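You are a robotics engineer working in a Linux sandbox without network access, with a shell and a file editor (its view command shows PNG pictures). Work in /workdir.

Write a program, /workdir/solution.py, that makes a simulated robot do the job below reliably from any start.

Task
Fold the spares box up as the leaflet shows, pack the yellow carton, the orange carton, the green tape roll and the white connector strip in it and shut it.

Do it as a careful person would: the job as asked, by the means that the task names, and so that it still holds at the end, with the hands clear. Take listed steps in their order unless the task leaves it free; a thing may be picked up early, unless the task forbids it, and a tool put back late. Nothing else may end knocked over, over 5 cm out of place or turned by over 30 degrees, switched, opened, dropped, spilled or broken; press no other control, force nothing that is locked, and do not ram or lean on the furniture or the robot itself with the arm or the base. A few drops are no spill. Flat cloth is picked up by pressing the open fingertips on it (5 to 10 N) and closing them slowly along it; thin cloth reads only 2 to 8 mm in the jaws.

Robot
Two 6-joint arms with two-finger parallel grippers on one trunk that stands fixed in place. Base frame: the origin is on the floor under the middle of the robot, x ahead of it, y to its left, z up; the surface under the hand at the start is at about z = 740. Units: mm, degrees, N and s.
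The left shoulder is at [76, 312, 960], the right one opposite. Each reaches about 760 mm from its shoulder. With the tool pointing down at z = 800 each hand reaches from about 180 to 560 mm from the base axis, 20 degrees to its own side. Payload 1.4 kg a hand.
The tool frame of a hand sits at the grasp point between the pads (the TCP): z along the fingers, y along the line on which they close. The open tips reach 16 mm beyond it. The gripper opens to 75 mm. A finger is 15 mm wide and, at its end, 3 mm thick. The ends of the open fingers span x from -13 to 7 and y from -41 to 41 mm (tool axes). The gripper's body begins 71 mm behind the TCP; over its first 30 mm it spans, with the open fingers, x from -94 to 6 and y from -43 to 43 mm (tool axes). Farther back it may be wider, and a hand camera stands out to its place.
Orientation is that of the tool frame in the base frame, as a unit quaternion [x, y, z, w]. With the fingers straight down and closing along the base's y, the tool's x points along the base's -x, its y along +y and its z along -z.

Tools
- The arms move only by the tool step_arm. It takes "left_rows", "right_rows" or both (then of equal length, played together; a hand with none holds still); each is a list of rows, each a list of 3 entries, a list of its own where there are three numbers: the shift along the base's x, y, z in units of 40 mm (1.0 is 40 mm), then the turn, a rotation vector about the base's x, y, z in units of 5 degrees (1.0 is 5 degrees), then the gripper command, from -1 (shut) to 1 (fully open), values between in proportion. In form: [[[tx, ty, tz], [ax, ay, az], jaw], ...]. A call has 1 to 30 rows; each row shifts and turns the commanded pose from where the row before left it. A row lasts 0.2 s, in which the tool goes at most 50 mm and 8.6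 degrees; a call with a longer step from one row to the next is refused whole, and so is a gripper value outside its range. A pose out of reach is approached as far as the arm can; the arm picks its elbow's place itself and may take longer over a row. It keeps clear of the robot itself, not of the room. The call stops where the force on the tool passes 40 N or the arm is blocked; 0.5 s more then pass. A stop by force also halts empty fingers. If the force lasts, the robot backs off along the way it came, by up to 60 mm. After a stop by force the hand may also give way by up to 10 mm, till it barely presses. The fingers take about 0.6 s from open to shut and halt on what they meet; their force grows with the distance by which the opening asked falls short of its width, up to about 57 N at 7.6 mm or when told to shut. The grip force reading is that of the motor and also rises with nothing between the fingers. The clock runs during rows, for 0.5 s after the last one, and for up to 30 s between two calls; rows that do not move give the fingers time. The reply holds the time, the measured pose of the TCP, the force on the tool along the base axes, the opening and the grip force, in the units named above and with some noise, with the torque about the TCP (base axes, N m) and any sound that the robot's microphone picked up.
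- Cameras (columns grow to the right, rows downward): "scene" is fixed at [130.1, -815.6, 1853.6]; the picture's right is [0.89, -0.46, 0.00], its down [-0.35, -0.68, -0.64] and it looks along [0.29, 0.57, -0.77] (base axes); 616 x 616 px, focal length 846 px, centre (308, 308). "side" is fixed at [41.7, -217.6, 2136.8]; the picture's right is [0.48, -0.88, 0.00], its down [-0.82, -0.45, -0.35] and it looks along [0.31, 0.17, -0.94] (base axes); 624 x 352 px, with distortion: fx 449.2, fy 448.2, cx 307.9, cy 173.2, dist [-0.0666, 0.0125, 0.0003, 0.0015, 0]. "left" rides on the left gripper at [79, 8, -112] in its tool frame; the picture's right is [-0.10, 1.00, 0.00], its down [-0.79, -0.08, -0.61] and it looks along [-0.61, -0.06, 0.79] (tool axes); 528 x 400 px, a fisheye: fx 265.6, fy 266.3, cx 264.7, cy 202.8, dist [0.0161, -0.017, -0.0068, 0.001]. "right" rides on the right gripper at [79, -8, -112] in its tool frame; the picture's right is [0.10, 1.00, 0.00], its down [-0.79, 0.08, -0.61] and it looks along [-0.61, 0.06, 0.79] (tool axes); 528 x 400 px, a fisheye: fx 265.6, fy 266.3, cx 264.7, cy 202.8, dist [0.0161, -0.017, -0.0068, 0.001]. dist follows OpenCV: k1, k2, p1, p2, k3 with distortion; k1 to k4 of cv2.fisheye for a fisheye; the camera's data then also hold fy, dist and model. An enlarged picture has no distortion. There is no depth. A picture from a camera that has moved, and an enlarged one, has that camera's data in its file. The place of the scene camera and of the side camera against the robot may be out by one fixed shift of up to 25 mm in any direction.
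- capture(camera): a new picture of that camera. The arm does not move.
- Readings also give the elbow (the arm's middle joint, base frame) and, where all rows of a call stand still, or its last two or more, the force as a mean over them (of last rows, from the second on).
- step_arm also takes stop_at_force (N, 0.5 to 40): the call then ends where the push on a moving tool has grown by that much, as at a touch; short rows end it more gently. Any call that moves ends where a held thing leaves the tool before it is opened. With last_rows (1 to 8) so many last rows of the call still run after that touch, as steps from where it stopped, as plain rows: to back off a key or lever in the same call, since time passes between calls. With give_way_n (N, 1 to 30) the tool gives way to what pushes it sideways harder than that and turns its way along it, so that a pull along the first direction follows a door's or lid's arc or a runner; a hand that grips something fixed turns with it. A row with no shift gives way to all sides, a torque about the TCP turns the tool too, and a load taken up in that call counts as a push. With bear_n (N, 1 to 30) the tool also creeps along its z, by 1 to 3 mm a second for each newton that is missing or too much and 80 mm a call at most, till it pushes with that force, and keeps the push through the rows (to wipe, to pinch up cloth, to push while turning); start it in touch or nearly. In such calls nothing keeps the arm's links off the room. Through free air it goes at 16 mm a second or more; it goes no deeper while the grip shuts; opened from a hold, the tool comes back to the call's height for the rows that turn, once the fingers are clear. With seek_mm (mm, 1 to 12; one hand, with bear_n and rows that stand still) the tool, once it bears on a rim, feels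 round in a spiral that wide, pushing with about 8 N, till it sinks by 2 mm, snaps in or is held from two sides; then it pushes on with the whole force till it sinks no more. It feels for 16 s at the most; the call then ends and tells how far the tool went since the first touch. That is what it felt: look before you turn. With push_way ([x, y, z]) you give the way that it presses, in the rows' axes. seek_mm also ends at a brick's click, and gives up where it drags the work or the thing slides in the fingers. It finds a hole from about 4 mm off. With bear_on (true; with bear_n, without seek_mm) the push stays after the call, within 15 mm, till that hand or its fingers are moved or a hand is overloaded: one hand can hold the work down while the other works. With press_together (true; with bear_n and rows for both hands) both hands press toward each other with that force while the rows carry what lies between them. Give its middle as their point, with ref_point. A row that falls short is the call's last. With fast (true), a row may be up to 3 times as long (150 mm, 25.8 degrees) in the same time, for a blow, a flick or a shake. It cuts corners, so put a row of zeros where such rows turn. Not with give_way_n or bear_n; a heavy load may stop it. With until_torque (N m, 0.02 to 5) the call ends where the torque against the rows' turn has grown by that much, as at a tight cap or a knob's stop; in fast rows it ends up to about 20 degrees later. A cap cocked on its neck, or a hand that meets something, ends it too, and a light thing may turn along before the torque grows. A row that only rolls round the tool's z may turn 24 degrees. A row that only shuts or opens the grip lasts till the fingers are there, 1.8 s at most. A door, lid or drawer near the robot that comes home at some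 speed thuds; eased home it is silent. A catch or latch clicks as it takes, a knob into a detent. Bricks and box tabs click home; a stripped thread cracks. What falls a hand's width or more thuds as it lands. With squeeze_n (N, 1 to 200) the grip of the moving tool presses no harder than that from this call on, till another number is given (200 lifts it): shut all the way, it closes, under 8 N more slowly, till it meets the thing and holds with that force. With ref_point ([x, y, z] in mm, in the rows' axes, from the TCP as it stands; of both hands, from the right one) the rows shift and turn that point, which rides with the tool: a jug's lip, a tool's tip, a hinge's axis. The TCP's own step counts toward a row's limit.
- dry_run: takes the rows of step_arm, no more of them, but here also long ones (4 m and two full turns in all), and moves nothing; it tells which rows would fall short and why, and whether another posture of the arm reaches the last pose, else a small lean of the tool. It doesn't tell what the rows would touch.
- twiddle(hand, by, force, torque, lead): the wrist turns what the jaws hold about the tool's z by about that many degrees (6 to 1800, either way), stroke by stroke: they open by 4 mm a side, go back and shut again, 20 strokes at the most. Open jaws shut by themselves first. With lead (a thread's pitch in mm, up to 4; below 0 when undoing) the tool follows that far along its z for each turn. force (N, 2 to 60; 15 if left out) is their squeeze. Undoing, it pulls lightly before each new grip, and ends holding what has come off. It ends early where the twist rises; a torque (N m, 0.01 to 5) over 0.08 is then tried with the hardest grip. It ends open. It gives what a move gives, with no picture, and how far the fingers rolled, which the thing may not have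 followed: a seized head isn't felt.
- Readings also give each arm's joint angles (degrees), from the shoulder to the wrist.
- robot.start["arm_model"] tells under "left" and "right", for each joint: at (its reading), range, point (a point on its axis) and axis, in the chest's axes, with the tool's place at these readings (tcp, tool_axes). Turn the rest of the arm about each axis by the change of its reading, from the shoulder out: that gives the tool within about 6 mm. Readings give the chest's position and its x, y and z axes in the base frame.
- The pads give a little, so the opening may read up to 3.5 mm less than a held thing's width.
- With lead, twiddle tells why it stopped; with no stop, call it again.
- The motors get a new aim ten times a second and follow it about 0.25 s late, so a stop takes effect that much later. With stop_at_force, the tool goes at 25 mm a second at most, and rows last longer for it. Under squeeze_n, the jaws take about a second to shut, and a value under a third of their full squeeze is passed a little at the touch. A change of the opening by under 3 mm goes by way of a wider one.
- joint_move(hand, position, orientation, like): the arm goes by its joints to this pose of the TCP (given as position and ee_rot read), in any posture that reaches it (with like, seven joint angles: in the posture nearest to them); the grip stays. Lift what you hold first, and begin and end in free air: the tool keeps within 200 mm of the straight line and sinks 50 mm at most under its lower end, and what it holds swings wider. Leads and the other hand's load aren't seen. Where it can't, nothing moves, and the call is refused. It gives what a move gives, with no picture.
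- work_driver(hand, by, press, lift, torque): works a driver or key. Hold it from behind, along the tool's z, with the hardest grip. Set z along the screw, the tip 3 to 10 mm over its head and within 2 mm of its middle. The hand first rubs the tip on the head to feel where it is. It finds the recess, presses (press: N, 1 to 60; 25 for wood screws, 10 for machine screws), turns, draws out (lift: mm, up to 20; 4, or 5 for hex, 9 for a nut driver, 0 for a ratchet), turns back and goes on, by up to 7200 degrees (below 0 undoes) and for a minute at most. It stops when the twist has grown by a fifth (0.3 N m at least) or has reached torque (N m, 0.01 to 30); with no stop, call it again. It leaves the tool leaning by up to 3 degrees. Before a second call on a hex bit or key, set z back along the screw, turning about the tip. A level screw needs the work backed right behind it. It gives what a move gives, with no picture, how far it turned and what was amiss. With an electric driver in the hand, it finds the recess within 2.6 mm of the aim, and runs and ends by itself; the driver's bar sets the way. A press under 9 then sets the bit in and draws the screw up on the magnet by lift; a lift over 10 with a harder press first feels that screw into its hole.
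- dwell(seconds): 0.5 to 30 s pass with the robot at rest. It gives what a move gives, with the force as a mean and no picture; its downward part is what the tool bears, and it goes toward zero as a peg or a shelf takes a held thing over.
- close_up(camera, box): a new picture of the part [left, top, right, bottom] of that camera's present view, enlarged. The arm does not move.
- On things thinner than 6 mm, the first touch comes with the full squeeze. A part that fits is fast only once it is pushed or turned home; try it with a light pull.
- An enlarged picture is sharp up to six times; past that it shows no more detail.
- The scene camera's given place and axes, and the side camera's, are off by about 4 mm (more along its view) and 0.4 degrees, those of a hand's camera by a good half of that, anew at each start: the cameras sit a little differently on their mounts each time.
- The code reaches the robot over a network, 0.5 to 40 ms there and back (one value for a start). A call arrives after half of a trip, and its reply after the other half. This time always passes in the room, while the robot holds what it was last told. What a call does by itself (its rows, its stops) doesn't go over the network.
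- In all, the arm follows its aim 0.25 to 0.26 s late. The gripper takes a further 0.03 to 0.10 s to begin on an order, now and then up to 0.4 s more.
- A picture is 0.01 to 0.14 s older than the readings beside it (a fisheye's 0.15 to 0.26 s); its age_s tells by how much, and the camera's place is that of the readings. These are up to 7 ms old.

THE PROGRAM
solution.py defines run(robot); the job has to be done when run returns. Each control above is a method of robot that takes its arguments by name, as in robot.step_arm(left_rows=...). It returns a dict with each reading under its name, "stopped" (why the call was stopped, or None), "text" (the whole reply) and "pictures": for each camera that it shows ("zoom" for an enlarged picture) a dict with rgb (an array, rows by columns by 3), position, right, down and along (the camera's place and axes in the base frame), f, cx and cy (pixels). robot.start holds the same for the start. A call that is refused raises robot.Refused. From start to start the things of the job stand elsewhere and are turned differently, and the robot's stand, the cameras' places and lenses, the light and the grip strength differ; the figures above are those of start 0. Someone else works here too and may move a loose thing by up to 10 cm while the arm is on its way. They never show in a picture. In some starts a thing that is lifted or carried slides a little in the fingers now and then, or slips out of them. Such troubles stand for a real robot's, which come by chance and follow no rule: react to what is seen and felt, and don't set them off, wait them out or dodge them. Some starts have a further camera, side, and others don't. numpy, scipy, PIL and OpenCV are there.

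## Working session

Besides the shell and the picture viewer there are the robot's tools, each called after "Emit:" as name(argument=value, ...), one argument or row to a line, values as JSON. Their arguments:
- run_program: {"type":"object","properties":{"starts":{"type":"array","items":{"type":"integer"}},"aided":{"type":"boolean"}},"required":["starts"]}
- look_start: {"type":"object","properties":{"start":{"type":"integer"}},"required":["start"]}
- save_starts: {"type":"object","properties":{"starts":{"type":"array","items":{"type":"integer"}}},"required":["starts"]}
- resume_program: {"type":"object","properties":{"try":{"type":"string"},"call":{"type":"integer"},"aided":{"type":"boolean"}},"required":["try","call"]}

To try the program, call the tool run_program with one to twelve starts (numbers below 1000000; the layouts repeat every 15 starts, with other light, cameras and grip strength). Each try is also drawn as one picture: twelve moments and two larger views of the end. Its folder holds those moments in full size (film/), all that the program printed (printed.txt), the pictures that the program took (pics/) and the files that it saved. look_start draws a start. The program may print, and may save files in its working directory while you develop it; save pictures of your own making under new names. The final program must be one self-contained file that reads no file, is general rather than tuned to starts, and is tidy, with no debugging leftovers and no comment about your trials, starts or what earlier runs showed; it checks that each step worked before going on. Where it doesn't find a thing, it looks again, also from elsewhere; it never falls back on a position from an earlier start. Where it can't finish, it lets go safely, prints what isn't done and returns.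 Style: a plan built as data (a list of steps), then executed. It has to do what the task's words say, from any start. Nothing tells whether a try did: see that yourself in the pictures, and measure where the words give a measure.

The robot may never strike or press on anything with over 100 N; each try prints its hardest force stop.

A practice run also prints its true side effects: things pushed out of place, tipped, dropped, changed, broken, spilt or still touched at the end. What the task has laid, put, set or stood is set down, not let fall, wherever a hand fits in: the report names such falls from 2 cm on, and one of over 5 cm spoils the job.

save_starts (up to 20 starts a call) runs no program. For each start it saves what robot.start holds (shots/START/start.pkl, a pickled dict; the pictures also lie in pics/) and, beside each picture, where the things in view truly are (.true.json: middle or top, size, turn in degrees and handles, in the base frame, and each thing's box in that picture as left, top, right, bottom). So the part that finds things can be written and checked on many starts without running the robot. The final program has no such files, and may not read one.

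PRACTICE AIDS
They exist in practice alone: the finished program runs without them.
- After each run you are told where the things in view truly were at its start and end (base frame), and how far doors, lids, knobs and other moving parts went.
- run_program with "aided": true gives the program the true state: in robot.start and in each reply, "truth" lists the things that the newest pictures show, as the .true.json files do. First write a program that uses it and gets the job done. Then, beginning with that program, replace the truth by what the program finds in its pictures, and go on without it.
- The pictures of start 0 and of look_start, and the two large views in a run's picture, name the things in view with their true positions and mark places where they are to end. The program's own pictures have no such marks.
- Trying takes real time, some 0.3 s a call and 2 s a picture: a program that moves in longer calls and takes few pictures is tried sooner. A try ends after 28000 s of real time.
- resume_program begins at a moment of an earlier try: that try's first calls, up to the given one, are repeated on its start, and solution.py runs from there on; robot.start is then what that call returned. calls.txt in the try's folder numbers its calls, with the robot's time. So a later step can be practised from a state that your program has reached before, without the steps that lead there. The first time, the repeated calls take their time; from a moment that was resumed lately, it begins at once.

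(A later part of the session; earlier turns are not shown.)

```bash
cd /workdir; ls; wc -l src/*; cat src/10_base.py src/20_arm.py
```

```text
dev
pics
runs
shots
solution.py
src
start0
   81 src/10_base.py
   99 src/20_arm.py
  123 src/30_blank.py
  339 src/40_vision.py
   99 src/45_table.py
  243 src/50_motion.py
  327 src/60_cell.py
  376 src/70_folds.py
  143 src/75_pack.py
   88 src/80_steps.py
 1918 total
"""Fold the spares box, pack the four spares in it and shut it.

Lengths are in mm, angles in degrees, forces in N, all in the robot's base frame
unless a docstring says otherwise.
"""
import contextlib
import copy
import itertools
import math
import re
from collections import namedtuple
from functools import partial

import cv2
import numpy as np
from scipy import ndimage, optimize
from scipy.spatial.distance import cdist


class Failed(Exception):
    """A step cannot be carried out from the present state."""


# ---------------------------------------------------------------- geometry

TABLE = 740.0
UP = np.array([0.0, 0.0, 1.0])
DOWN = np.diag([-1.0, 1.0, -1.0])
RAD = math.pi / 180


def sin(angle):
    return math.sin(angle * RAD)


def cos(angle):
    return math.cos(angle * RAD)


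def atan(y, x):
    return math.atan2(y, x) / RAD


def wrap(angle):
    return (angle + 180) % 360 - 180


def rx(angle):
    c, s = cos(angle), sin(angle)
    return np.array([[1, 0, 0], [0, c, -s], [0, s, c]])


def ry(angle):
    c, s = cos(angle), sin(angle)
    return np.array([[c, 0, s], [0, 1, 0], [-s, 0, c]])


def rz(angle):
    c, s = cos(angle), sin(angle)
    return np.array([[c, -s, 0], [s, c, 0], [0, 0, 1]])


def turn(vector):
    """Rotation matrix of a rotation vector."""
    return cv2.Rodrigues(np.asarray(vector, float) * RAD)[0]


def rotvec(matrix):
    """Rotation vector of a rotation matrix."""
    return cv2.Rodrigues(matrix)[0].ravel() / RAD


def length(vector):
    return float(np.linalg.norm(vector))


def at_place(points, place):
    """Points turned about the upright and shifted by a place: (x, y, angle)."""
    return points @ rz(place[2]).T + (place[0], place[1], 0)


# ---------------------------------------------------------------- arm model

SIDE = {'left': 1, 'right': -1}
OTHER = {'left': 'right', 'right': 'left'}
JOINT_LOW = np.array([-148.0, -88, 2, -88, 2, -118])
JOINT_HIGH = np.array([173.0, 118, 175, 88, 178, 118])
JOINT_FRICTION = np.array([0.4, 1.5, 0.95, 1.1, 1.05, 1.0])  # as lag behind the aim
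JOINT_STIFFNESS = np.array([80.0, 80, 80, 10, 10, 10]) * RAD  # N m per degree
TIP = np.array([0.0, 0.0, 16.0])  # the fingertips in the tool frame
PALM = np.array([-94.0, 0.0, -87.0])  # the far edge of the gripper's body, from the fingertips
WRIST_TO_TIP = np.array([44.0, 0.0, 182.3])
UPPER_ARM, FOREARM = 264.0, 252.24
JAW_OPEN = 75.0

Chain = namedtuple('Chain', 'tip rot points axes wrist')


def forward(hand, q):
    """Fingertip pose, with a point on each joint's axis and that axis."""
    s = SIDE[hand]
    root = np.array([60.0, 300 * s, 960])
    swing = rz(-s * q[0])
    shoulder = root + 20 * swing[:, 0]
    elbow = shoulder + swing @ ry(q[1]) @ [0, 0, UPPER_ARM]
    pitch = elbow + swing @ ry(q[1] + q[2] - 90) @ [245, 0, 60]
    wrist = swing @ ry(q[1] + q[2] + q[3] - 180)
    centre = pitch - 74 * wrist[:, 2]
    rot = wrist @ rx(s * (q[4] - 90)) @ rz(s * q[5]) @ DOWN
    points = np.array([root, shoulder, elbow, pitch, centre, centre])
    axes = np.array([-s * UP, *[swing[:, 1]] * 3, s * wrist[:, 0], -s * rot[:, 2]])
    return Chain(centre + rot @ WRIST_TO_TIP, rot, points, axes, wrist)


def inverse(hand, tip, rot):
    """Joint angles for a fingertip pose, and their least distance from any limit."""
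    s = SIDE[hand]
    x, y, z = tip - rot @ WRIST_TO_TIP - (60, 300 * s, 960)
    azimuth = atan(y, x)
    m = rz(-azimuth) @ rot @ DOWN
    pitch = atan(m[0, 2], m[2, 2])
    lean = atan(-m[1, 2], math.hypot(m[1, 0], m[1, 1]))
    out = math.hypot(x, y) - 20 + 74 * sin(pitch)
    z += 74 * cos(pitch)
    bend = (out * out + z * z - UPPER_ARM ** 2 - FOREARM ** 2) / (2 * UPPER_ARM * FOREARM)
    bend = math.acos(min(1.0, max(-1.0, bend))) / RAD
    q2 = atan(out, z) - atan(FOREARM * sin(bend), UPPER_ARM + FOREARM * cos(bend))
    q3 = bend + 13.76
    q = np.array([-s * azimuth, q2, q3, pitch - q2 - q3 + 180, 90 + s * lean,
                  s * atan(m[1, 0], m[1, 1])])
    stretch = UPPER_ARM + FOREARM - math.hypot(out, z)
    return q, min(stretch / 2, (q - JOINT_LOW).min(), (JOINT_HIGH - q).min())


def joint_torques(chain, point, force):
    """Torque (N m) about each joint of a force that acts at a point of the hand."""
    return (np.cross(point - chain.points, force) * chain.axes).sum(1) / 1000


def _row_of_balls(start, end, radius, count):
    return [[*p, radius] for p in np.linspace(start, end, count)]


FINGER_BALLS = np.array(_row_of_balls((1, 2, -6), (1, 12, -78), 6, 5)
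                        + _row_of_balls((-8, 2, -6), (-86, 12, -78), 6, 7))
HAND_BALLS = np.array(
    [[x, y, -96, 13] for x in (-82, -57, -31, -6) for y in (-31, 0, 31)]
    + _row_of_balls((-44, 0, -125), (-44, 0, -200), 31, 4)
    + _row_of_balls((0, 0, -140), (60, 0, -140), 9, 3) + [[88, 0, -139, 26]])
WRIST_BALLS = np.array([[65, 0, 0, 46], [25, 0, 50, 44], [0, 0, 74, 44]], float)


def hand_balls(tip, rot, gap):
    """Balls (x, y, z, radius) that fill the gripper and its camera."""
    finger = FINGER_BALLS + (0, gap / 2, 0, 0)
    balls = np.vstack([finger, finger * (1, -1, 1, 1), HAND_BALLS])
    balls[:, :3] = balls[:, :3] @ rot.T + tip
    return balls


def arm_balls(hand, q, gap):
    """Balls that fill the gripper, the wrist and the forearm."""
    chain = forward(hand, q)
    wrist = WRIST_BALLS.copy()
    wrist[:, :3] = wrist[:, :3] @ chain.wrist.T + chain.points[4]
    return np.vstack([hand_balls(chain.tip, chain.rot, gap), wrist,
                      _row_of_balls(chain.points[3], chain.points[2], 40, 6)])


def clearance(first, second):
    return (cdist(first[:, :3], second[:, :3]) - first[:, 3:] - second[:, 3]).min()


def shelf_clearance(balls):
    """Distance from the shelf on which the arms stand."""
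    ahead = np.maximum(balls[:, 0] - 172, 0)
    above = np.maximum(abs(balls[:, 2] - 845) - 30, 0)
    return (np.hypot(ahead, above) - balls[:, 3]).min()
```

```bash
cd /workdir; cat src/30_blank.py src/50_motion.py
```

```text
# ---------------------------------------------------------------- the blank
# Box frame: the origin lies on the table under the middle of the base, u runs across the
# box, v from the front wall to the lid. A place is (x, y, direction of u).

CARD = 2.8
Panel = namedtuple('Panel', 'parent crease outward outline')


def _mirrored(outline):
    return [(-u, v) for u, v in reversed(outline)]


def _build_panels():
    panels = {}
    for name, parent, crease, outward, half in (
            ('base', None, 0, 1, [(86.5, -81.5), (86.5, 81.5)]),
            ('front wall', 'base', -81.5, -1, [(87.2, -130), (87.2, -81.5)]),
            ('wall top', 'front wall', -130, -1, [(83.7, -137), (83.7, -130)]),
            ('inner wall', 'wall top', -137, -1,
             [(29.8, -182.3), (32.5, -185.3), (62, -185.3), (64.8, -182.3), (80.3, -182.3),
              (83.5, -137)]),
            ('back wall', 'base', 81.5, 1, [(86.5, 81.5), (86.5, 129.7)]),
            ('lid', 'back wall', 129.7, 1, [(82.7, 129.7), (82.7, 283)]),
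            ('lid flap', 'lid', 283, 1, [(77, 283), (66, 322)])):
        panels[name] = Panel(parent, (0, crease), (0, outward), np.array(half + _mirrored(half)))
    for side, s in (('right ', 1), ('left ', -1)):
        for name, parent, (u, v), (du, dv), outline in (
                ('side', 'base', (86.5, 0), (1, 0),
                 [(86.5, -78.5), (134.5, -78.5), (134.5, 78.5), (86.5, 78.5)]),
                ('front ear', side + 'side', (111, -78.3), (0, -1),
                 [(89.3, -78.3), (89.3, -138), (122.3, -138), (132.2, -118.5), (132.2, -78.3)]),
                ('back ear', side + 'side', (111, 78.3), (0, 1),
                 [(89.7, 78.3), (132.6, 78.3), (132.6, 114.5), (122.5, 133.5), (89.7, 133.5)]),
                ('lid wing', 'lid', (81.5, 215), (1, 0),
                 [(81.5, 136), (90, 138), (96.5, 142.5), (102.5, 149), (111, 161), (122, 180),
                  (122, 262), (81.5, 276)])):
            panels[side + name] = Panel(parent, (s * u, v), (s * du, dv),
                                        np.array(outline if s > 0 else _mirrored(outline)))
    return panels


def _half_planes(outline):
    """Rows (a, b, c) with a u + b v + c <= 0 inside the outline's hull."""
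    hull = cv2.convexHull(outline.astype('f4'))[:, 0].astype(float)
    step = np.roll(hull, -1, 0) - hull
    normal = step[:, ::-1] * (1, -1) / np.linalg.norm(step, axis=1)[:, None]
    return np.c_[normal, -(normal * hull).sum(1)]


def _edge_points(spacing=5):
    """Points round the panels: panel number, u, v, direction, and the crease's number if on one."""
    slot = [(29.3, -77.5), (29.3, -73), (65.5, -73), (65.5, -77.5)]
    outlines = [panel.outline.astype('f4') for panel in PANELS.values()]
    rows = []
    for number, outline in [*enumerate(outlines), (0, np.array(slot)), (0, np.array(_mirrored(slot)))]:
        for start, end in zip(outline, np.roll(outline, -1, 0)):
            way, count = (end - start) / length(end - start), int(length(end - start) / spacing)
            for i in range(count):
                point = start + (end - start) * (i + 0.5) / count
                beside = (point[0] + way[1] / 2, point[1] - way[0] / 2)
                crease = max((max(number, k) for k, other in enumerate(outlines)
                              if k != number and cv2.pointPolygonTest(other, beside, False) >= 0), default=0)
                if not crease or i % 2 == (number == crease):
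                    rows.append([number, *point, *way, crease])
    return np.array(rows)


def _hangs_on(name, ancestor):
    return name is not None and (name == ancestor or _hangs_on(PANELS[name].parent, ancestor))


PANELS = _build_panels()
NUMBER = {name: number for number, name in enumerate(PANELS)}
CARRIED = np.array([[_hangs_on(name, by) for by in PANELS] for name in PANELS])
BOUNDS = [_half_planes(panel.outline) for panel in PANELS.values()]
RIMS = [np.linspace(panel.outline, np.roll(panel.outline, -1, 0), 6, axis=1).reshape(-1, 2)
        for panel in PANELS.values()]
EDGES = _edge_points()
EDGE_PANEL, EDGE_CREASE = EDGES[:, [0, 5]].astype(int).T


def crease_axis(panel):
    return np.array([panel.outward[1], -panel.outward[0], 0.0])


def panel_frames(place, angles, lift=(0, 0, 0)):
    """For each panel the rotation and shift that take its flat (u, v, 0) into the room."""
    rots = [turn([lift[1], lift[2], 0]) @ rz(place[2])]
    shifts = [np.array([place[0], place[1], TABLE + CARD / 2 + lift[0]])]
    for panel, angle in list(zip(PANELS.values(), angles))[1:]:
        rot, shift = rots[NUMBER[panel.parent]], shifts[NUMBER[panel.parent]]
        fold = turn(crease_axis(panel) * angle)
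        crease = np.array([*panel.crease, 0.0])
        rots.append(rot @ fold)
        shifts.append(shift + rot @ (crease - fold @ crease))
    return np.array(rots), np.array(shifts)


def cast_rays(frames, eye, points, owner):
    """For each point whether another panel hides it, and whether one lies behind it."""
    hidden = np.zeros(len(points), bool)
    backed = np.zeros(len(points), bool)
    for number, (rot, shift, bounds) in enumerate(zip(*frames, BOUNDS)):
        start, rays = (eye - shift) @ rot, (points - eye) @ rot
        part = -start[2] / (rays[:, 2] + 1e-9)
        hits = start[:2] + rays[:, :2] * part[:, None]
        met = ((hits @ bounds[:, :2].T + bounds[:, 2]).max(1) < 1) & (owner != number)
        hidden |= met & (part > 0) & (part < 0.995)
        backed |= met & (part >= 0.995)
    return hidden, backed


def panel_clearance(frames, balls):
    """Least distance of the balls from each panel."""
    local = np.einsum('pbi,pij->pbj', balls[:, :3] - frames[1][:, None], frames[0])
    beside = np.array([(points[:, :2] @ bounds[:, :2].T + bounds[:, 2]).max(1)
                       for points, bounds in zip(local, BOUNDS)])
    return (np.hypot(np.maximum(beside, 0), local[:, :, 2]) - balls[:, 3]).min(1) - CARD / 2


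def rim_points(frames):
    return [rim @ rot[:, :2].T + shift for rim, rot, shift in zip(RIMS, *frames)]

# ---------------------------------------------------------------- moving the arms

# A true fingertip pose with the jaws' gap, the force to press with, and the point at which
# that force acts, from the middle of the fingertips in the tool's axes.
Pose = namedtuple('Pose', 'tip rot gap force lever', defaults=(np.zeros(3), np.zeros(3)))
Row = namedtuple('Row', 'entries aim gap number')
AIM_LOW, AIM_HIGH = JOINT_LOW + (0.5, 0.5, 16, 0.5, 0.5, 0.5), JOINT_HIGH - 0.5
LEAST_JAW_STEP = 3.05
FULL = {'squeeze_n': 200}


def between(first, second, part):
    rot = turn(rotvec(second.rot @ first.rot.T) * part) @ first.rot
    return Pose(*(a + (b - a) * part for a, b in zip(first, second)))._replace(rot=rot)


def placed(pose, place):
    """A pose of the box frame in the base frame."""
    rot = rz(place[2])
    return Pose(rot @ pose.tip + (place[0], place[1], TABLE), rot @ pose.rot, pose.gap,
                rot @ pose.force, pose.lever)


def drawn_back(pose, distance):
    """The pose moved back along the fingers."""
    return pose._replace(tip=pose.tip - distance * pose.rot[:, 2])


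def pose_balls(hand, pose):
    return arm_balls(hand, inverse(hand, pose.tip, pose.rot)[0], pose.gap)


def bearing(hand, point):
    """Direction in which a point lies from the arm's first joint."""
    return atan(point[1] - 300 * SIDE[hand], point[0] - 60)


def raised(hand, pose, height):
    """The pose at least so high over the table, leaning out as far as the arm needs."""
    tip = np.array([*pose.tip[:2], max(pose.tip[2], TABLE + height)])
    axis = rz(bearing(hand, tip))[:, 1]
    for lean in sorted(range(-60, 41, 4), key=abs):
        rot = turn(axis * lean) @ pose.rot
        q, margin = inverse(hand, tip, rot)
        if margin > 5 and shelf_clearance(arm_balls(hand, q, pose.gap)) > 8:
            return Pose(tip, rot, pose.gap)
    raise Failed(f'the {hand} hand cannot rise over {tip.round()}')


class Arm:
    """Drives one soft arm along true poses, making up for its errors and its friction."""

    def __init__(self, cell, hand, reply):
        self.cell, self.hand = cell, hand
        self.way = np.zeros(6)
        self.read(reply)
        self.restart(self.gap)

    def read(self, reply):
        rounded = np.delete(reply[f'{self.hand}_joint angles'], 2)
        rot = forward(self.hand, rounded).rot
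        self.motors = inverse(self.hand, reply[f'{self.hand}_position'] + rot @ TIP, rot)[0]
        self.gap = reply[f'{self.hand}_finger_gap']

    def restart(self, gap):
        """After a stop the robot aims at the pose that it has got to."""
        self.aim, self.last_turn = self.motors.copy(), self.motors.copy()
        self.trim, self.asked_gap = np.zeros(6), gap
        self.goal = self.pose()._replace(gap=gap)

    def resume(self):
        """A stop of the other hand ends this hand's push too, so take it up again."""
        goal = self.goal
        self.restart(self.asked_gap)
        if goal.force.any():
            self.move(goal)

    def joints(self):
        chain = forward(self.hand, self.motors)
        return self.motors + self.cell.belief.joint_error(self.hand, chain, self.way)

    def pose(self):
        return Pose(*forward(self.hand, self.joints())[:2], self.gap)

    def balls(self):
        return arm_balls(self.hand, self.joints(), self.gap)

    def _aim_for(self, pose):
        """Motor aim that brings the hand to the pose, coming from the pose before."""
        q, margin = inverse(self.hand, pose.tip, pose.rot)
        if margin < -1:
            raise Failed(f'{pose.tip.round()} is out of the {self.hand} hand\'s reach')
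        chain, error = forward(self.hand, q), self.cell.belief.joint_error
        step = q - error(self.hand, chain, 0) - self.last_turn
        step[abs(step) < 0.12] = 0
        self.trim *= np.exp(-abs(step) / 3) * (step * self.way >= 0)
        self.way = np.where(step != 0, np.sign(step), self.way)
        self.last_turn += step
        load = joint_torques(chain, pose.tip + pose.rot @ pose.lever, pose.force)
        return (q - error(self.hand, chain, self.way) + self.way * JOINT_FRICTION + self.trim
                + load / JOINT_STIFFNESS)

    def _rows(self, aims):
        """Rows that lead through (motor aim, gap) pairs, each with where it leaves the arm."""
        before, asked = self.aim, self.asked_gap
        for number, (aim, gap) in enumerate(aims + aims[-1:]):
            aim = np.clip(aim, AIM_LOW, AIM_HIGH)
            if abs(gap - asked) > LEAST_JAW_STEP or gap in (0, JAW_OPEN):
                asked = gap
            start, end = forward(self.hand, before), forward(self.hand, aim)
            count = 1 + int(max(length(end.tip - start.tip) / 44,
                                length(rotvec(end.rot @ start.rot.T)) / 8))
            for q in np.linspace(before, aim, count + 1)[1:]:
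                end = forward(self.hand, q)
                shift = end.tip - start.tip - (end.rot - start.rot) @ TIP
                entries = [(shift / 40).tolist(), (rotvec(end.rot @ start.rot.T) / 5).tolist(),
                           float(np.clip(2 * asked / JAW_OPEN - 1, -1, 1))]
                yield Row(entries, q, asked, min(number, len(aims) - 1))
                start = end
            before = aim

    def _play(self, aims, options):
        """Send (motor aim, gap) pairs to the robot. Gives how many were done before any stop."""
        rows = list(self._rows(aims))
        while rows:
            sent = [row.entries for row in rows[:30]]
            reply = self.cell.call('step_arm', **{f'{self.hand}_rows': sent}, **options)
            cut = (re.search(r'row (\d+)', reply['stopped'] or '')
                   or re.search(r'as the arm can: row (\d+)', reply['text']))
            count = min(int(cut[1]), len(sent)) if cut else len(sent)
            _, self.aim, self.asked_gap, done = rows[count - 1]
            if reply['stopped']:
                self.restart(self.asked_gap)
                self.cell.arms[OTHER[self.hand]].resume()
                return done
            rows = rows[count:]
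        return len(aims)

    def _steps(self, poses, speed, spin):
        """The way from the present goal through the poses, one pose for each row."""
        steps = []
        for start, pose in zip((self.goal, *poses), poses):
            seconds = max(length(pose.tip - start.tip) / speed,
                          length(rotvec(pose.rot @ start.rot.T)) / spin,
                          length(pose.force - start.force) / 25)
            count = max(1, math.ceil(seconds / 0.2 - 1e-6))
            steps += [between(start, pose, i / count) for i in range(1, count)] + [pose]
        return steps

    def move(self, *poses, speed=120, spin=30, jolts=0, **options):
        """Go through the poses on straight lines, going on after so many stops at most.

        The robot takes a wrist that bends far within one call for a blocked arm, so the load
        is raised over several calls. Gives False if the robot stopped short of the last pose.
        """
        while poses and jolts >= 0:
            poses = self._steps(poses, speed, spin)
            bends = [np.cross(pose.force, pose.rot[:, 2]) for pose in (self.goal, *poses)]
            count = next((i for i in range(1, len(poses)) if length(bends[i + 1] - bends[0]) > 5),
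                         len(poses))
            aims = [(self._aim_for(pose), pose.gap) for pose in poses[:count]]
            self.goal = poses[count - 1]
            done = self._play(aims, options)
            jolts -= done < count
            poses = poses[done:]
        return not poses

    def work(self, *poses, **options):
        """Move in touch with something, where a short jolt may stop the robot."""
        if not self.move(*poses, jolts=5, **options):
            raise Failed(f'the {self.hand} hand met too much force')

    def shortfall(self):
        """The force that would bring the point that presses onto its goal."""
        chain = forward(self.hand, self.joints())
        point, goal = (p.tip + p.rot @ self.goal.lever for p in (chain, self.goal))
        levers = np.cross(chain.axes, point - chain.points)
        return np.linalg.solve(levers.T / JOINT_STIFFNESS @ levers * RAD / 1000, goal - point)

    def drive(self, *poses, most, **options):
        """Go through the poses one by one, adding the force that it takes to keep to them."""
        added = self.goal.force - poses[0].force
        for pose in poses:
            self.work(pose._replace(force=pose.force + added), **options)
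            added = added + 0.7 * self.shortfall()
            added *= min(1, most / (length(added) + 1e-9))

    def settle(self, tolerance=1.2):
        """Creep onto the goal in free air."""
        for _ in range(3):
            if length(self.pose().tip - self.goal.tip) < tolerance:
                return
            miss = inverse(self.hand, self.goal.tip, self.goal.rot)[0] - self.joints()
            miss[abs(miss) < (0.08, 0.08, 0.1, 0.15, 0.2, 0.5)] = 0
            aim, way = self.aim, self.way
            self._aim_for(self.goal)
            self.way = np.where(miss != 0, np.sign(miss), way)
            self.trim = np.zeros(6)
            plain = self._aim_for(self.goal)
            self.trim = np.where(self.way == way, aim + miss - plain, -0.15 * self.way * JOINT_FRICTION)
            self._play([(plain + self.trim, self.goal.gap)] * 2, {})

    def route(self, pose, height):
        """Poses that lead over everything on the table to the given one."""
        ends = [raised(self.hand, end, height) for end in (self.goal, pose)]
        root = np.array([60, 300 * SIDE[self.hand], TABLE + height + 150])
        need = min(5, *(self.cell.room_for(self.hand, end) - 3 for end in ends))
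        for detour in ([], [end._replace(tip=0.7 * end.tip + 0.3 * root) for end in ends], [self.rest_pose()]):
            with contextlib.suppress(Failed):
                stops = [raised(self.hand, stop, height) for stop in (ends[0], *detour, ends[1])]
                joints = [inverse(self.hand, stop.tip, stop.rot)[0] for stop in stops]
                path = [raised(self.hand, Pose(*forward(self.hand, q)[:2], pose.gap), height)
                        for first, second in zip(joints, joints[1:])
                        for q in np.linspace(first, second, 2 + int(abs(second - first).max() / 6))[1:]]
                if all(self.cell.room_for(self.hand, step) >= need for step in path):
                    return [ends[0], *path, pose]
        raise Failed(f'no clear way for the {self.hand} hand')

    def travel(self, pose, height=0):
        path = self.route(pose, max(height, self.cell.safe_height()))
        if not self.move(*path, speed=200, spin=38):
            raise Failed(f'the {self.hand} hand was stopped on its way')
        true_aim = self.motors + self.way * JOINT_FRICTION
        if abs(true_aim - self.aim).max() > 2:
            self.aim = true_aim
            self.move(pose)

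    def rest_pose(self):
        return Pose(np.array([300.0, 340 * SIDE[self.hand], 950]), DOWN, self.goal.gap)

    def park(self):
        if length(self.goal.tip - self.rest_pose().tip) > 5:
            self.travel(self.rest_pose())

    def withdraw(self):
        """End any push, open the jaws a little and back away."""
        self.restart(self.asked_gap)
        loose = self.goal._replace(gap=min(self.gap + 20, JAW_OPEN))
        with contextlib.suppress(Failed):
            self.move(loose, loose, drawn_back(loose, 50), speed=60, jolts=3, **FULL)
        self.park()
```

```bash
cd /workdir; cat src/60_cell.py
```

```text
# ---------------------------------------------------------------- the workplace

# A leg is a run of poses in the box frame, the options to move with, a pause after it, whether
# it is for the helping hand, the folds with which that hand then looks for the box, and how near
# to the last pose the hand has to get.
Leg = namedtuple('Leg', 'poses options pause helping sees within', defaults=({}, 0, False, {}, math.inf))
# A way is one manner of doing something; each hand's first pose in it lies in free air. It names
# the panels that may be touched, the angles that it should leave the folded panels at, those of
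# the panels that move along, and whether the other hand has to hold the blank down.
Way = namedtuple('Way', 'merit legs touches folds moves held', defaults=({}, {}, False))
Choice = namedtuple('Choice', 'hand way hold')
SETTLE = -1
HOLD_FORCE = 14


class Cell:
    """The robot with all that it knows of the table."""

    def __init__(self, robot):
        self.robot = robot
        self.belief = Belief()
        self.arms = {hand: Arm(self, hand, robot.start) for hand in SIDE}
        self.table = None
        self.loose = {}  # places of the spares on the table
        self.packed = {}  # places of the spares in the box, in its frame
        self.holder = None
        self.in_work = ()  # panels that were handled and have not been seen since

    def call(self, name, **arguments):
        reply = getattr(self.robot, name)(**arguments)
        if 'left_position' in reply:
            for arm in self.arms.values():
                arm.read(reply)
        return reply

    # ------------------------------------------------------------ looking

    def picture(self, hand):
        picture = self.call('capture', camera=hand)['pictures'][hand]
        return View(picture, hand, self.arms[hand].motors, self.arms[hand].way)

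    def note_spares(self, views):
        """Take the spares' places from the pictures that show them best. Gives their names."""
        seen, box = set(), self.belief.place
        for name in SPARES:
            quality, place = max((found for view in views for found in find_spare(view, name)),
                                 key=lambda found: found[0], default=(0, None))
            if quality > 3:
                seen.add(name)
                self.forget_spare(name)
                within = (place - box) @ rz(box[2])
                if abs(within[:2]).max() < 80:
                    self.packed[name] = within
                else:
                    self.loose[name] = place
        return seen

    def forget_spare(self, name):
        self.loose.pop(name, None)
        self.packed.pop(name, None)

    def look(self, hand, folded=(), astray=0):
        """Whether the blank, and each folded panel, is found from where the hand is."""
        view, place = self.picture(hand), self.belief.place
        matched = self.belief.update(view, folded)
        if astray and not matched:
            self.belief.locate([view], astray)
            matched = self.belief.update(view, folded)
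        if not matched:
            self.belief.expect_place(place, 14)
            return False
        self.note_spares([view])
        found, due = self.belief.support(view) @ CARRIED
        return all(found[NUMBER[name]] >= max(5, 0.45 * due[NUMBER[name]]) for name in folded)

    def overview(self, hand):
        """Pictures of the hand's half of the table, from high above."""
        for x, y, roll in ((390, 440, 75), (400, 300, -70), (340, 200, 0), (380, 90, 70), (340, -10, -20)):
            point = np.array([x, y * SIDE[hand], TABLE])
            pose = Pose(point, rz(bearing(hand, point) + roll * SIDE[hand]) @ DOWN, JAW_OPEN)
            self.arms[hand].travel(raised(hand, pose, 215), 200)
            yield self.picture(hand)
        self.arms[hand].park()

    def survey(self):
        """Find the flat blank and the spares, and map the table."""
        for arm in self.arms.values():
            arm.travel(arm.rest_pose(), 200)
        views = [view for hand in SIDE for view in self.overview(hand)]
        self.belief = find_blank(views)
        self.note_spares(views)
        self.table = Table(views, rim_points(self.belief.frames())
                           + [spare_rim(*spare) for spare in self.loose.items()])

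    def viewpoints(self, hand, name):
        """Poses from which the hand's camera sees a face of the panel, the nearest first."""
        frames, rot = self.belief.frames(), self.arms[hand].goal.rot
        point, normal = rim_points(frames)[NUMBER[name]].mean(0), frames[0][NUMBER[name]][:, 2] * (1, 1, 0)
        normal /= max(length(normal), 0.1)
        now = wrap(atan(-rot[1, 0], -rot[0, 0]) - bearing(hand, point))
        for roll, above in ((np.clip(now, -100, 100), 10), (0, 30), (75, 60), (-75, 60), (20, 130)):
            rot = rz(bearing(hand, point) + roll) @ DOWN
            aside = 79 * normal @ rot[:, 0]
            shift = normal * math.copysign(max(0, 70 - abs(aside)), aside)
            with contextlib.suppress(Failed):
                pose = raised(hand, Pose(point + shift, rot, JAW_OPEN), self.safe_height() + above)
                if self.room_for(hand, pose) > 5 and self.arms[hand].route(pose, self.safe_height()):
                    yield pose

    def inspect(self, hand, *folded):
        """Find the box anew after it was handled, and the angles of the named panels."""
        for pose in self.viewpoints(hand, folded[0] if folded else 'base'):
            self.arms[hand].travel(pose)
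            self.belief.expect_place(self.belief.place, 14)
            if self.look(hand, folded, 50):
                self.in_work = ()
                return
        raise Failed(f'the {folded[0] if folded else "box"} is not to be seen')

    def reassess(self):
        """See how the box stands after a mishap, with the nearer hand first."""
        hand = 'left' if self.belief.place[1] > 0 else 'right'
        try:
            self.inspect(hand, *self.in_work)
        except Failed:
            self.arms[hand].park()
            self.inspect(OTHER[hand], *self.in_work)

    # ------------------------------------------------------------ room to move

    def safe_height(self):
        return max(np.vstack(rim_points(self.belief.frames()))[:, 2].max() - TABLE, 35) + 40

    def room_for(self, hand, pose):
        """How far an arm on its way is from the robot itself and from tall things."""
        balls = pose_balls(hand, pose)
        return min(shelf_clearance(balls) + 2, clearance(balls, self.arms[OTHER[hand]].balls()) - 5,
                   self.table.clearance(balls) if self.table else math.inf)

    def spares(self, box):
        """The places of all spares with the box at the given one."""
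        return {**self.loose, **{name: box + rz(box[2]) @ place for name, place in self.packed.items()}}

    def room_round(self, balls, spares):
        return min([self.table.clearance(balls)]
                   + [clearance(balls, spare_balls(*spare)) for spare in spares.items()])

    def _room_at(self, place):
        """Below zero, the box would meet something at that place or hang too far over the edge."""
        rims = rim_points(panel_frames(place, self.belief.angles))
        return min(self.room_round(np.pad(np.vstack(rims), ((0, 0), (0, 1))), self.loose) - 5,
                   self.table.margin(rims[NUMBER['base']]) + 10, self.table.margin(rims[NUMBER['lid']]) + 60)

    def sweep(self, hand, poses, frames, touches, need):
        """Least margin of the arm in the poses and the balls that it fills; None if too tight."""
        postures, least = [], 30
        for pose in poses:
            q, margin = inverse(hand, pose.tip, pose.rot)
            least = min(least, margin)
            if least < need:
                return None
            postures.append((q, pose.gap))
        balls = np.vstack([arm_balls(hand, *posture) for posture in postures])
        body = balls[balls[:, 3] > FINGER_BALLS[0, 3]]
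        others = [name not in touches for name in PANELS]
        spares = {name: place for name, place in self.loose.items() if name not in touches}
        least = min(least, shelf_clearance(balls), self.room_round(balls, spares),
                    self.table.margin(balls[balls[:, 2] < TABLE + 9]) - 3,
                    (body[:, 2] - body[:, 3]).min() - TABLE,
                    panel_clearance(frames, body)[others].min() + 4,
                    (panel_clearance(frames, balls[balls[:, 2] > TABLE + 18])[others].min() - 3) * 2 + need)
        return (least, balls) if least >= need else None

    def _holds(self, hand, place):
        """Poses in which shut fingers pin down a panel that lies flat."""
        rots, _ = self.belief.frames()
        spots = {'lid': (190, 245), 'base': (0,), 'front wall': (-110,), 'inner wall': (-160,)}
        for (lean, aside), name, roll in itertools.product(
                ((15, 0), (30, 0), (15, 25), (30, 25), (42, 0), (42, 20), (55, 0)), spots,
                (0, 85, -85)):
            for v in spots[name] if rots[NUMBER[name]][2, 2] > cos(5) else ():
                tip = np.array([*place[:2], TABLE + CARD + 2]) + rz(place[2])[:, 1] * v
                yield Pose(tip, rz(bearing(hand, tip)) @ ry(-lean) @ rx(-aside * SIDE[hand])
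                           @ rz(roll) @ DOWN, 0)

    def _rehearse(self, hand, way, place, frames, need):
        """Least margin of the way and the balls that its main hand fills; None if too tight."""
        sweeps, now = [], {}
        for helping, user in enumerate((hand, OTHER[hand])):
            legs = [leg for leg in way.legs if leg.helping == helping]
            if legs:
                now[user] = legs[0].poses[0]
                ends = [now[user]] + [leg.poses[-1] for leg in legs]
                sweeps.append(self.sweep(user, (placed(pose, place) for pose in ends), frames,
                                         way.touches, need))
                if not sweeps[-1]:
                    return None
        for leg in way.legs if len(now) > 1 else ():
            now[OTHER[hand] if leg.helping else hand] = leg.poses[-1]
            if clearance(*(pose_balls(user, placed(now[user], place)) for user in SIDE)) < need:
                return None
        return min(sweep[0] for sweep in sweeps), sweeps[0][1]

    def _best(self, ways, place, need):
        """The best choice of hand, way and hold with the box at that place, or None."""
        frames, found = panel_frames(place, self.belief.angles), []
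        for hand, way in itertools.product(SIDE, ways):
            sweep = self._rehearse(hand, way, place, frames, need)
            if sweep:
                found.append((way.merit + sweep[0] - 20 * (hand == self.holder), hand, way, sweep[1]))
        for _, hand, way, balls in sorted(found, key=lambda entry: -entry[0])[:4]:
            if not way.held:
                return Choice(hand, way, None)
            other = self.arms[OTHER[hand]]
            if self.holder == other.hand and clearance(balls, other.balls()) > 25:
                return Choice(hand, way, other.goal)
            for hold in self._holds(other.hand, place):
                sweep = self.sweep(other.hand, [hold], frames, (), need + 4)
                if sweep and clearance(balls, sweep[1]) > 30 + need:
                    return Choice(hand, way, hold)
        return None

    # ------------------------------------------------------------ acting on the box

    def hold(self, hand, pose):
        arm = self.arms[hand]
        arm.travel(pose._replace(tip=pose.tip + 12 * UP))
        arm.work(pose, pose._replace(force=-HOLD_FORCE * UP), speed=15)
        self.holder = hand

    def let_go(self):
        if self.holder:
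            arm, self.holder = self.arms[self.holder], None
            light = arm.goal._replace(force=np.zeros(3))
            arm.work(light, light._replace(tip=light.tip + 25 * UP), speed=40)
            arm.park()

    def park(self):
        """Take both hands away, the holding one last."""
        for hand in sorted(SIDE, key=lambda hand: hand == self.holder):
            if hand == self.holder:
                self.let_go()
            self.arms[hand].park()

    def approach(self, choice):
        """Bring the hands into place. False if the box turns out to be elsewhere."""
        arm, other = self.arms[choice.hand], self.arms[OTHER[choice.hand]]
        place = self.belief.place
        if choice.hold is not other.goal:
            if self.holder or choice.hold:
                self.arms[OTHER[self.holder or other.hand]].park()
            self.let_go()
            if choice.hold:
                self.hold(other.hand, choice.hold)
            else:
                other.park()
        self.belief.expect_place(place, 5)
        firsts = {other if leg.helping else arm: leg.poses[0] for leg in reversed(choice.way.legs)}
        if other in firsts:
            arm.park()
        for user, pose in firsts.items():
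            user.travel(placed(pose, place))
            if not self.look(user.hand):
                self.inspect(user.hand)
                return False
        return length((self.belief.place - place) * (1, 1, 3)) < 20

    def follow(self, hand, legs, place):
        for leg in legs:
            arm = self.arms[OTHER[hand] if leg.helping else hand]
            move = arm.drive if 'most' in leg.options else arm.work
            move(*(placed(pose, place) for pose in leg.poses), **leg.options)
            if length(arm.pose().tip - arm.goal.tip) > leg.within:
                raise Failed('the card does not give way')
            if leg.pause == SETTLE:
                arm.settle()
            elif leg.pause:
                self.call('dwell', seconds=leg.pause)
            if leg.sees:
                self.belief.expect_place(place, 8)
                for name, angle in leg.sees.items():
                    self.belief.expect_angle(name, angle, 5)
                self.look(arm.hand)
                place = self.belief.place

    def _carry_out(self, choice, goal=None):
        """Go the chosen way and see what came of it. False if the box was not where it was thought."""
        if not self.approach(choice):
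            return False
        hand, way, _ = choice
        self.in_work = tuple(way.folds)
        self.follow(hand, way.legs, self.belief.place)
        for name, angle in {**way.moves, **way.folds}.items():
            self.belief.expect_angle(name, angle, np.clip(abs(angle - self.belief.angle(name)), 4, 10))
        if goal is not None:
            self.belief.expect_place(goal, 8)
        if not self.holder:
            self.arms[OTHER[hand]].park()
        self.inspect(hand, *way.folds)
        return True

    def perform(self, ways):
        """Do one of the ways, first moving the box if none is open."""
        for _ in range(6):
            choice = self._best(ways, self.belief.place, 5)
            if choice is None:
                self._make_room(ways)
            elif self._carry_out(choice):
                return
        raise Failed('the box does not come within reach')

    def _make_room(self, ways):
        """Slide the box to the nearest place at which one of the ways is open."""
        start = self.belief.place
        tightest = min(0, self._room_at(start) - 3)
        steps = np.array(list(itertools.product(range(-160, 101, 20), range(-240, 241, 30), range(-48, 49, 8))))
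        for step in sorted(steps, key=lambda step: length(step * (1, 1, 2.5))):
            goal = start + step
            if (self._room_at(goal) >= 0 and self._best(ways, goal, 10)
                    and all(self._room_at(place) >= tightest for place in np.linspace(start, goal, 8))):
                choice = self._best(slide_ways(self.belief, goal), start, 4)
                if choice:
                    self._carry_out(choice, goal)
                    return
        raise Failed('there is no place for the box from which the step can be done')
```

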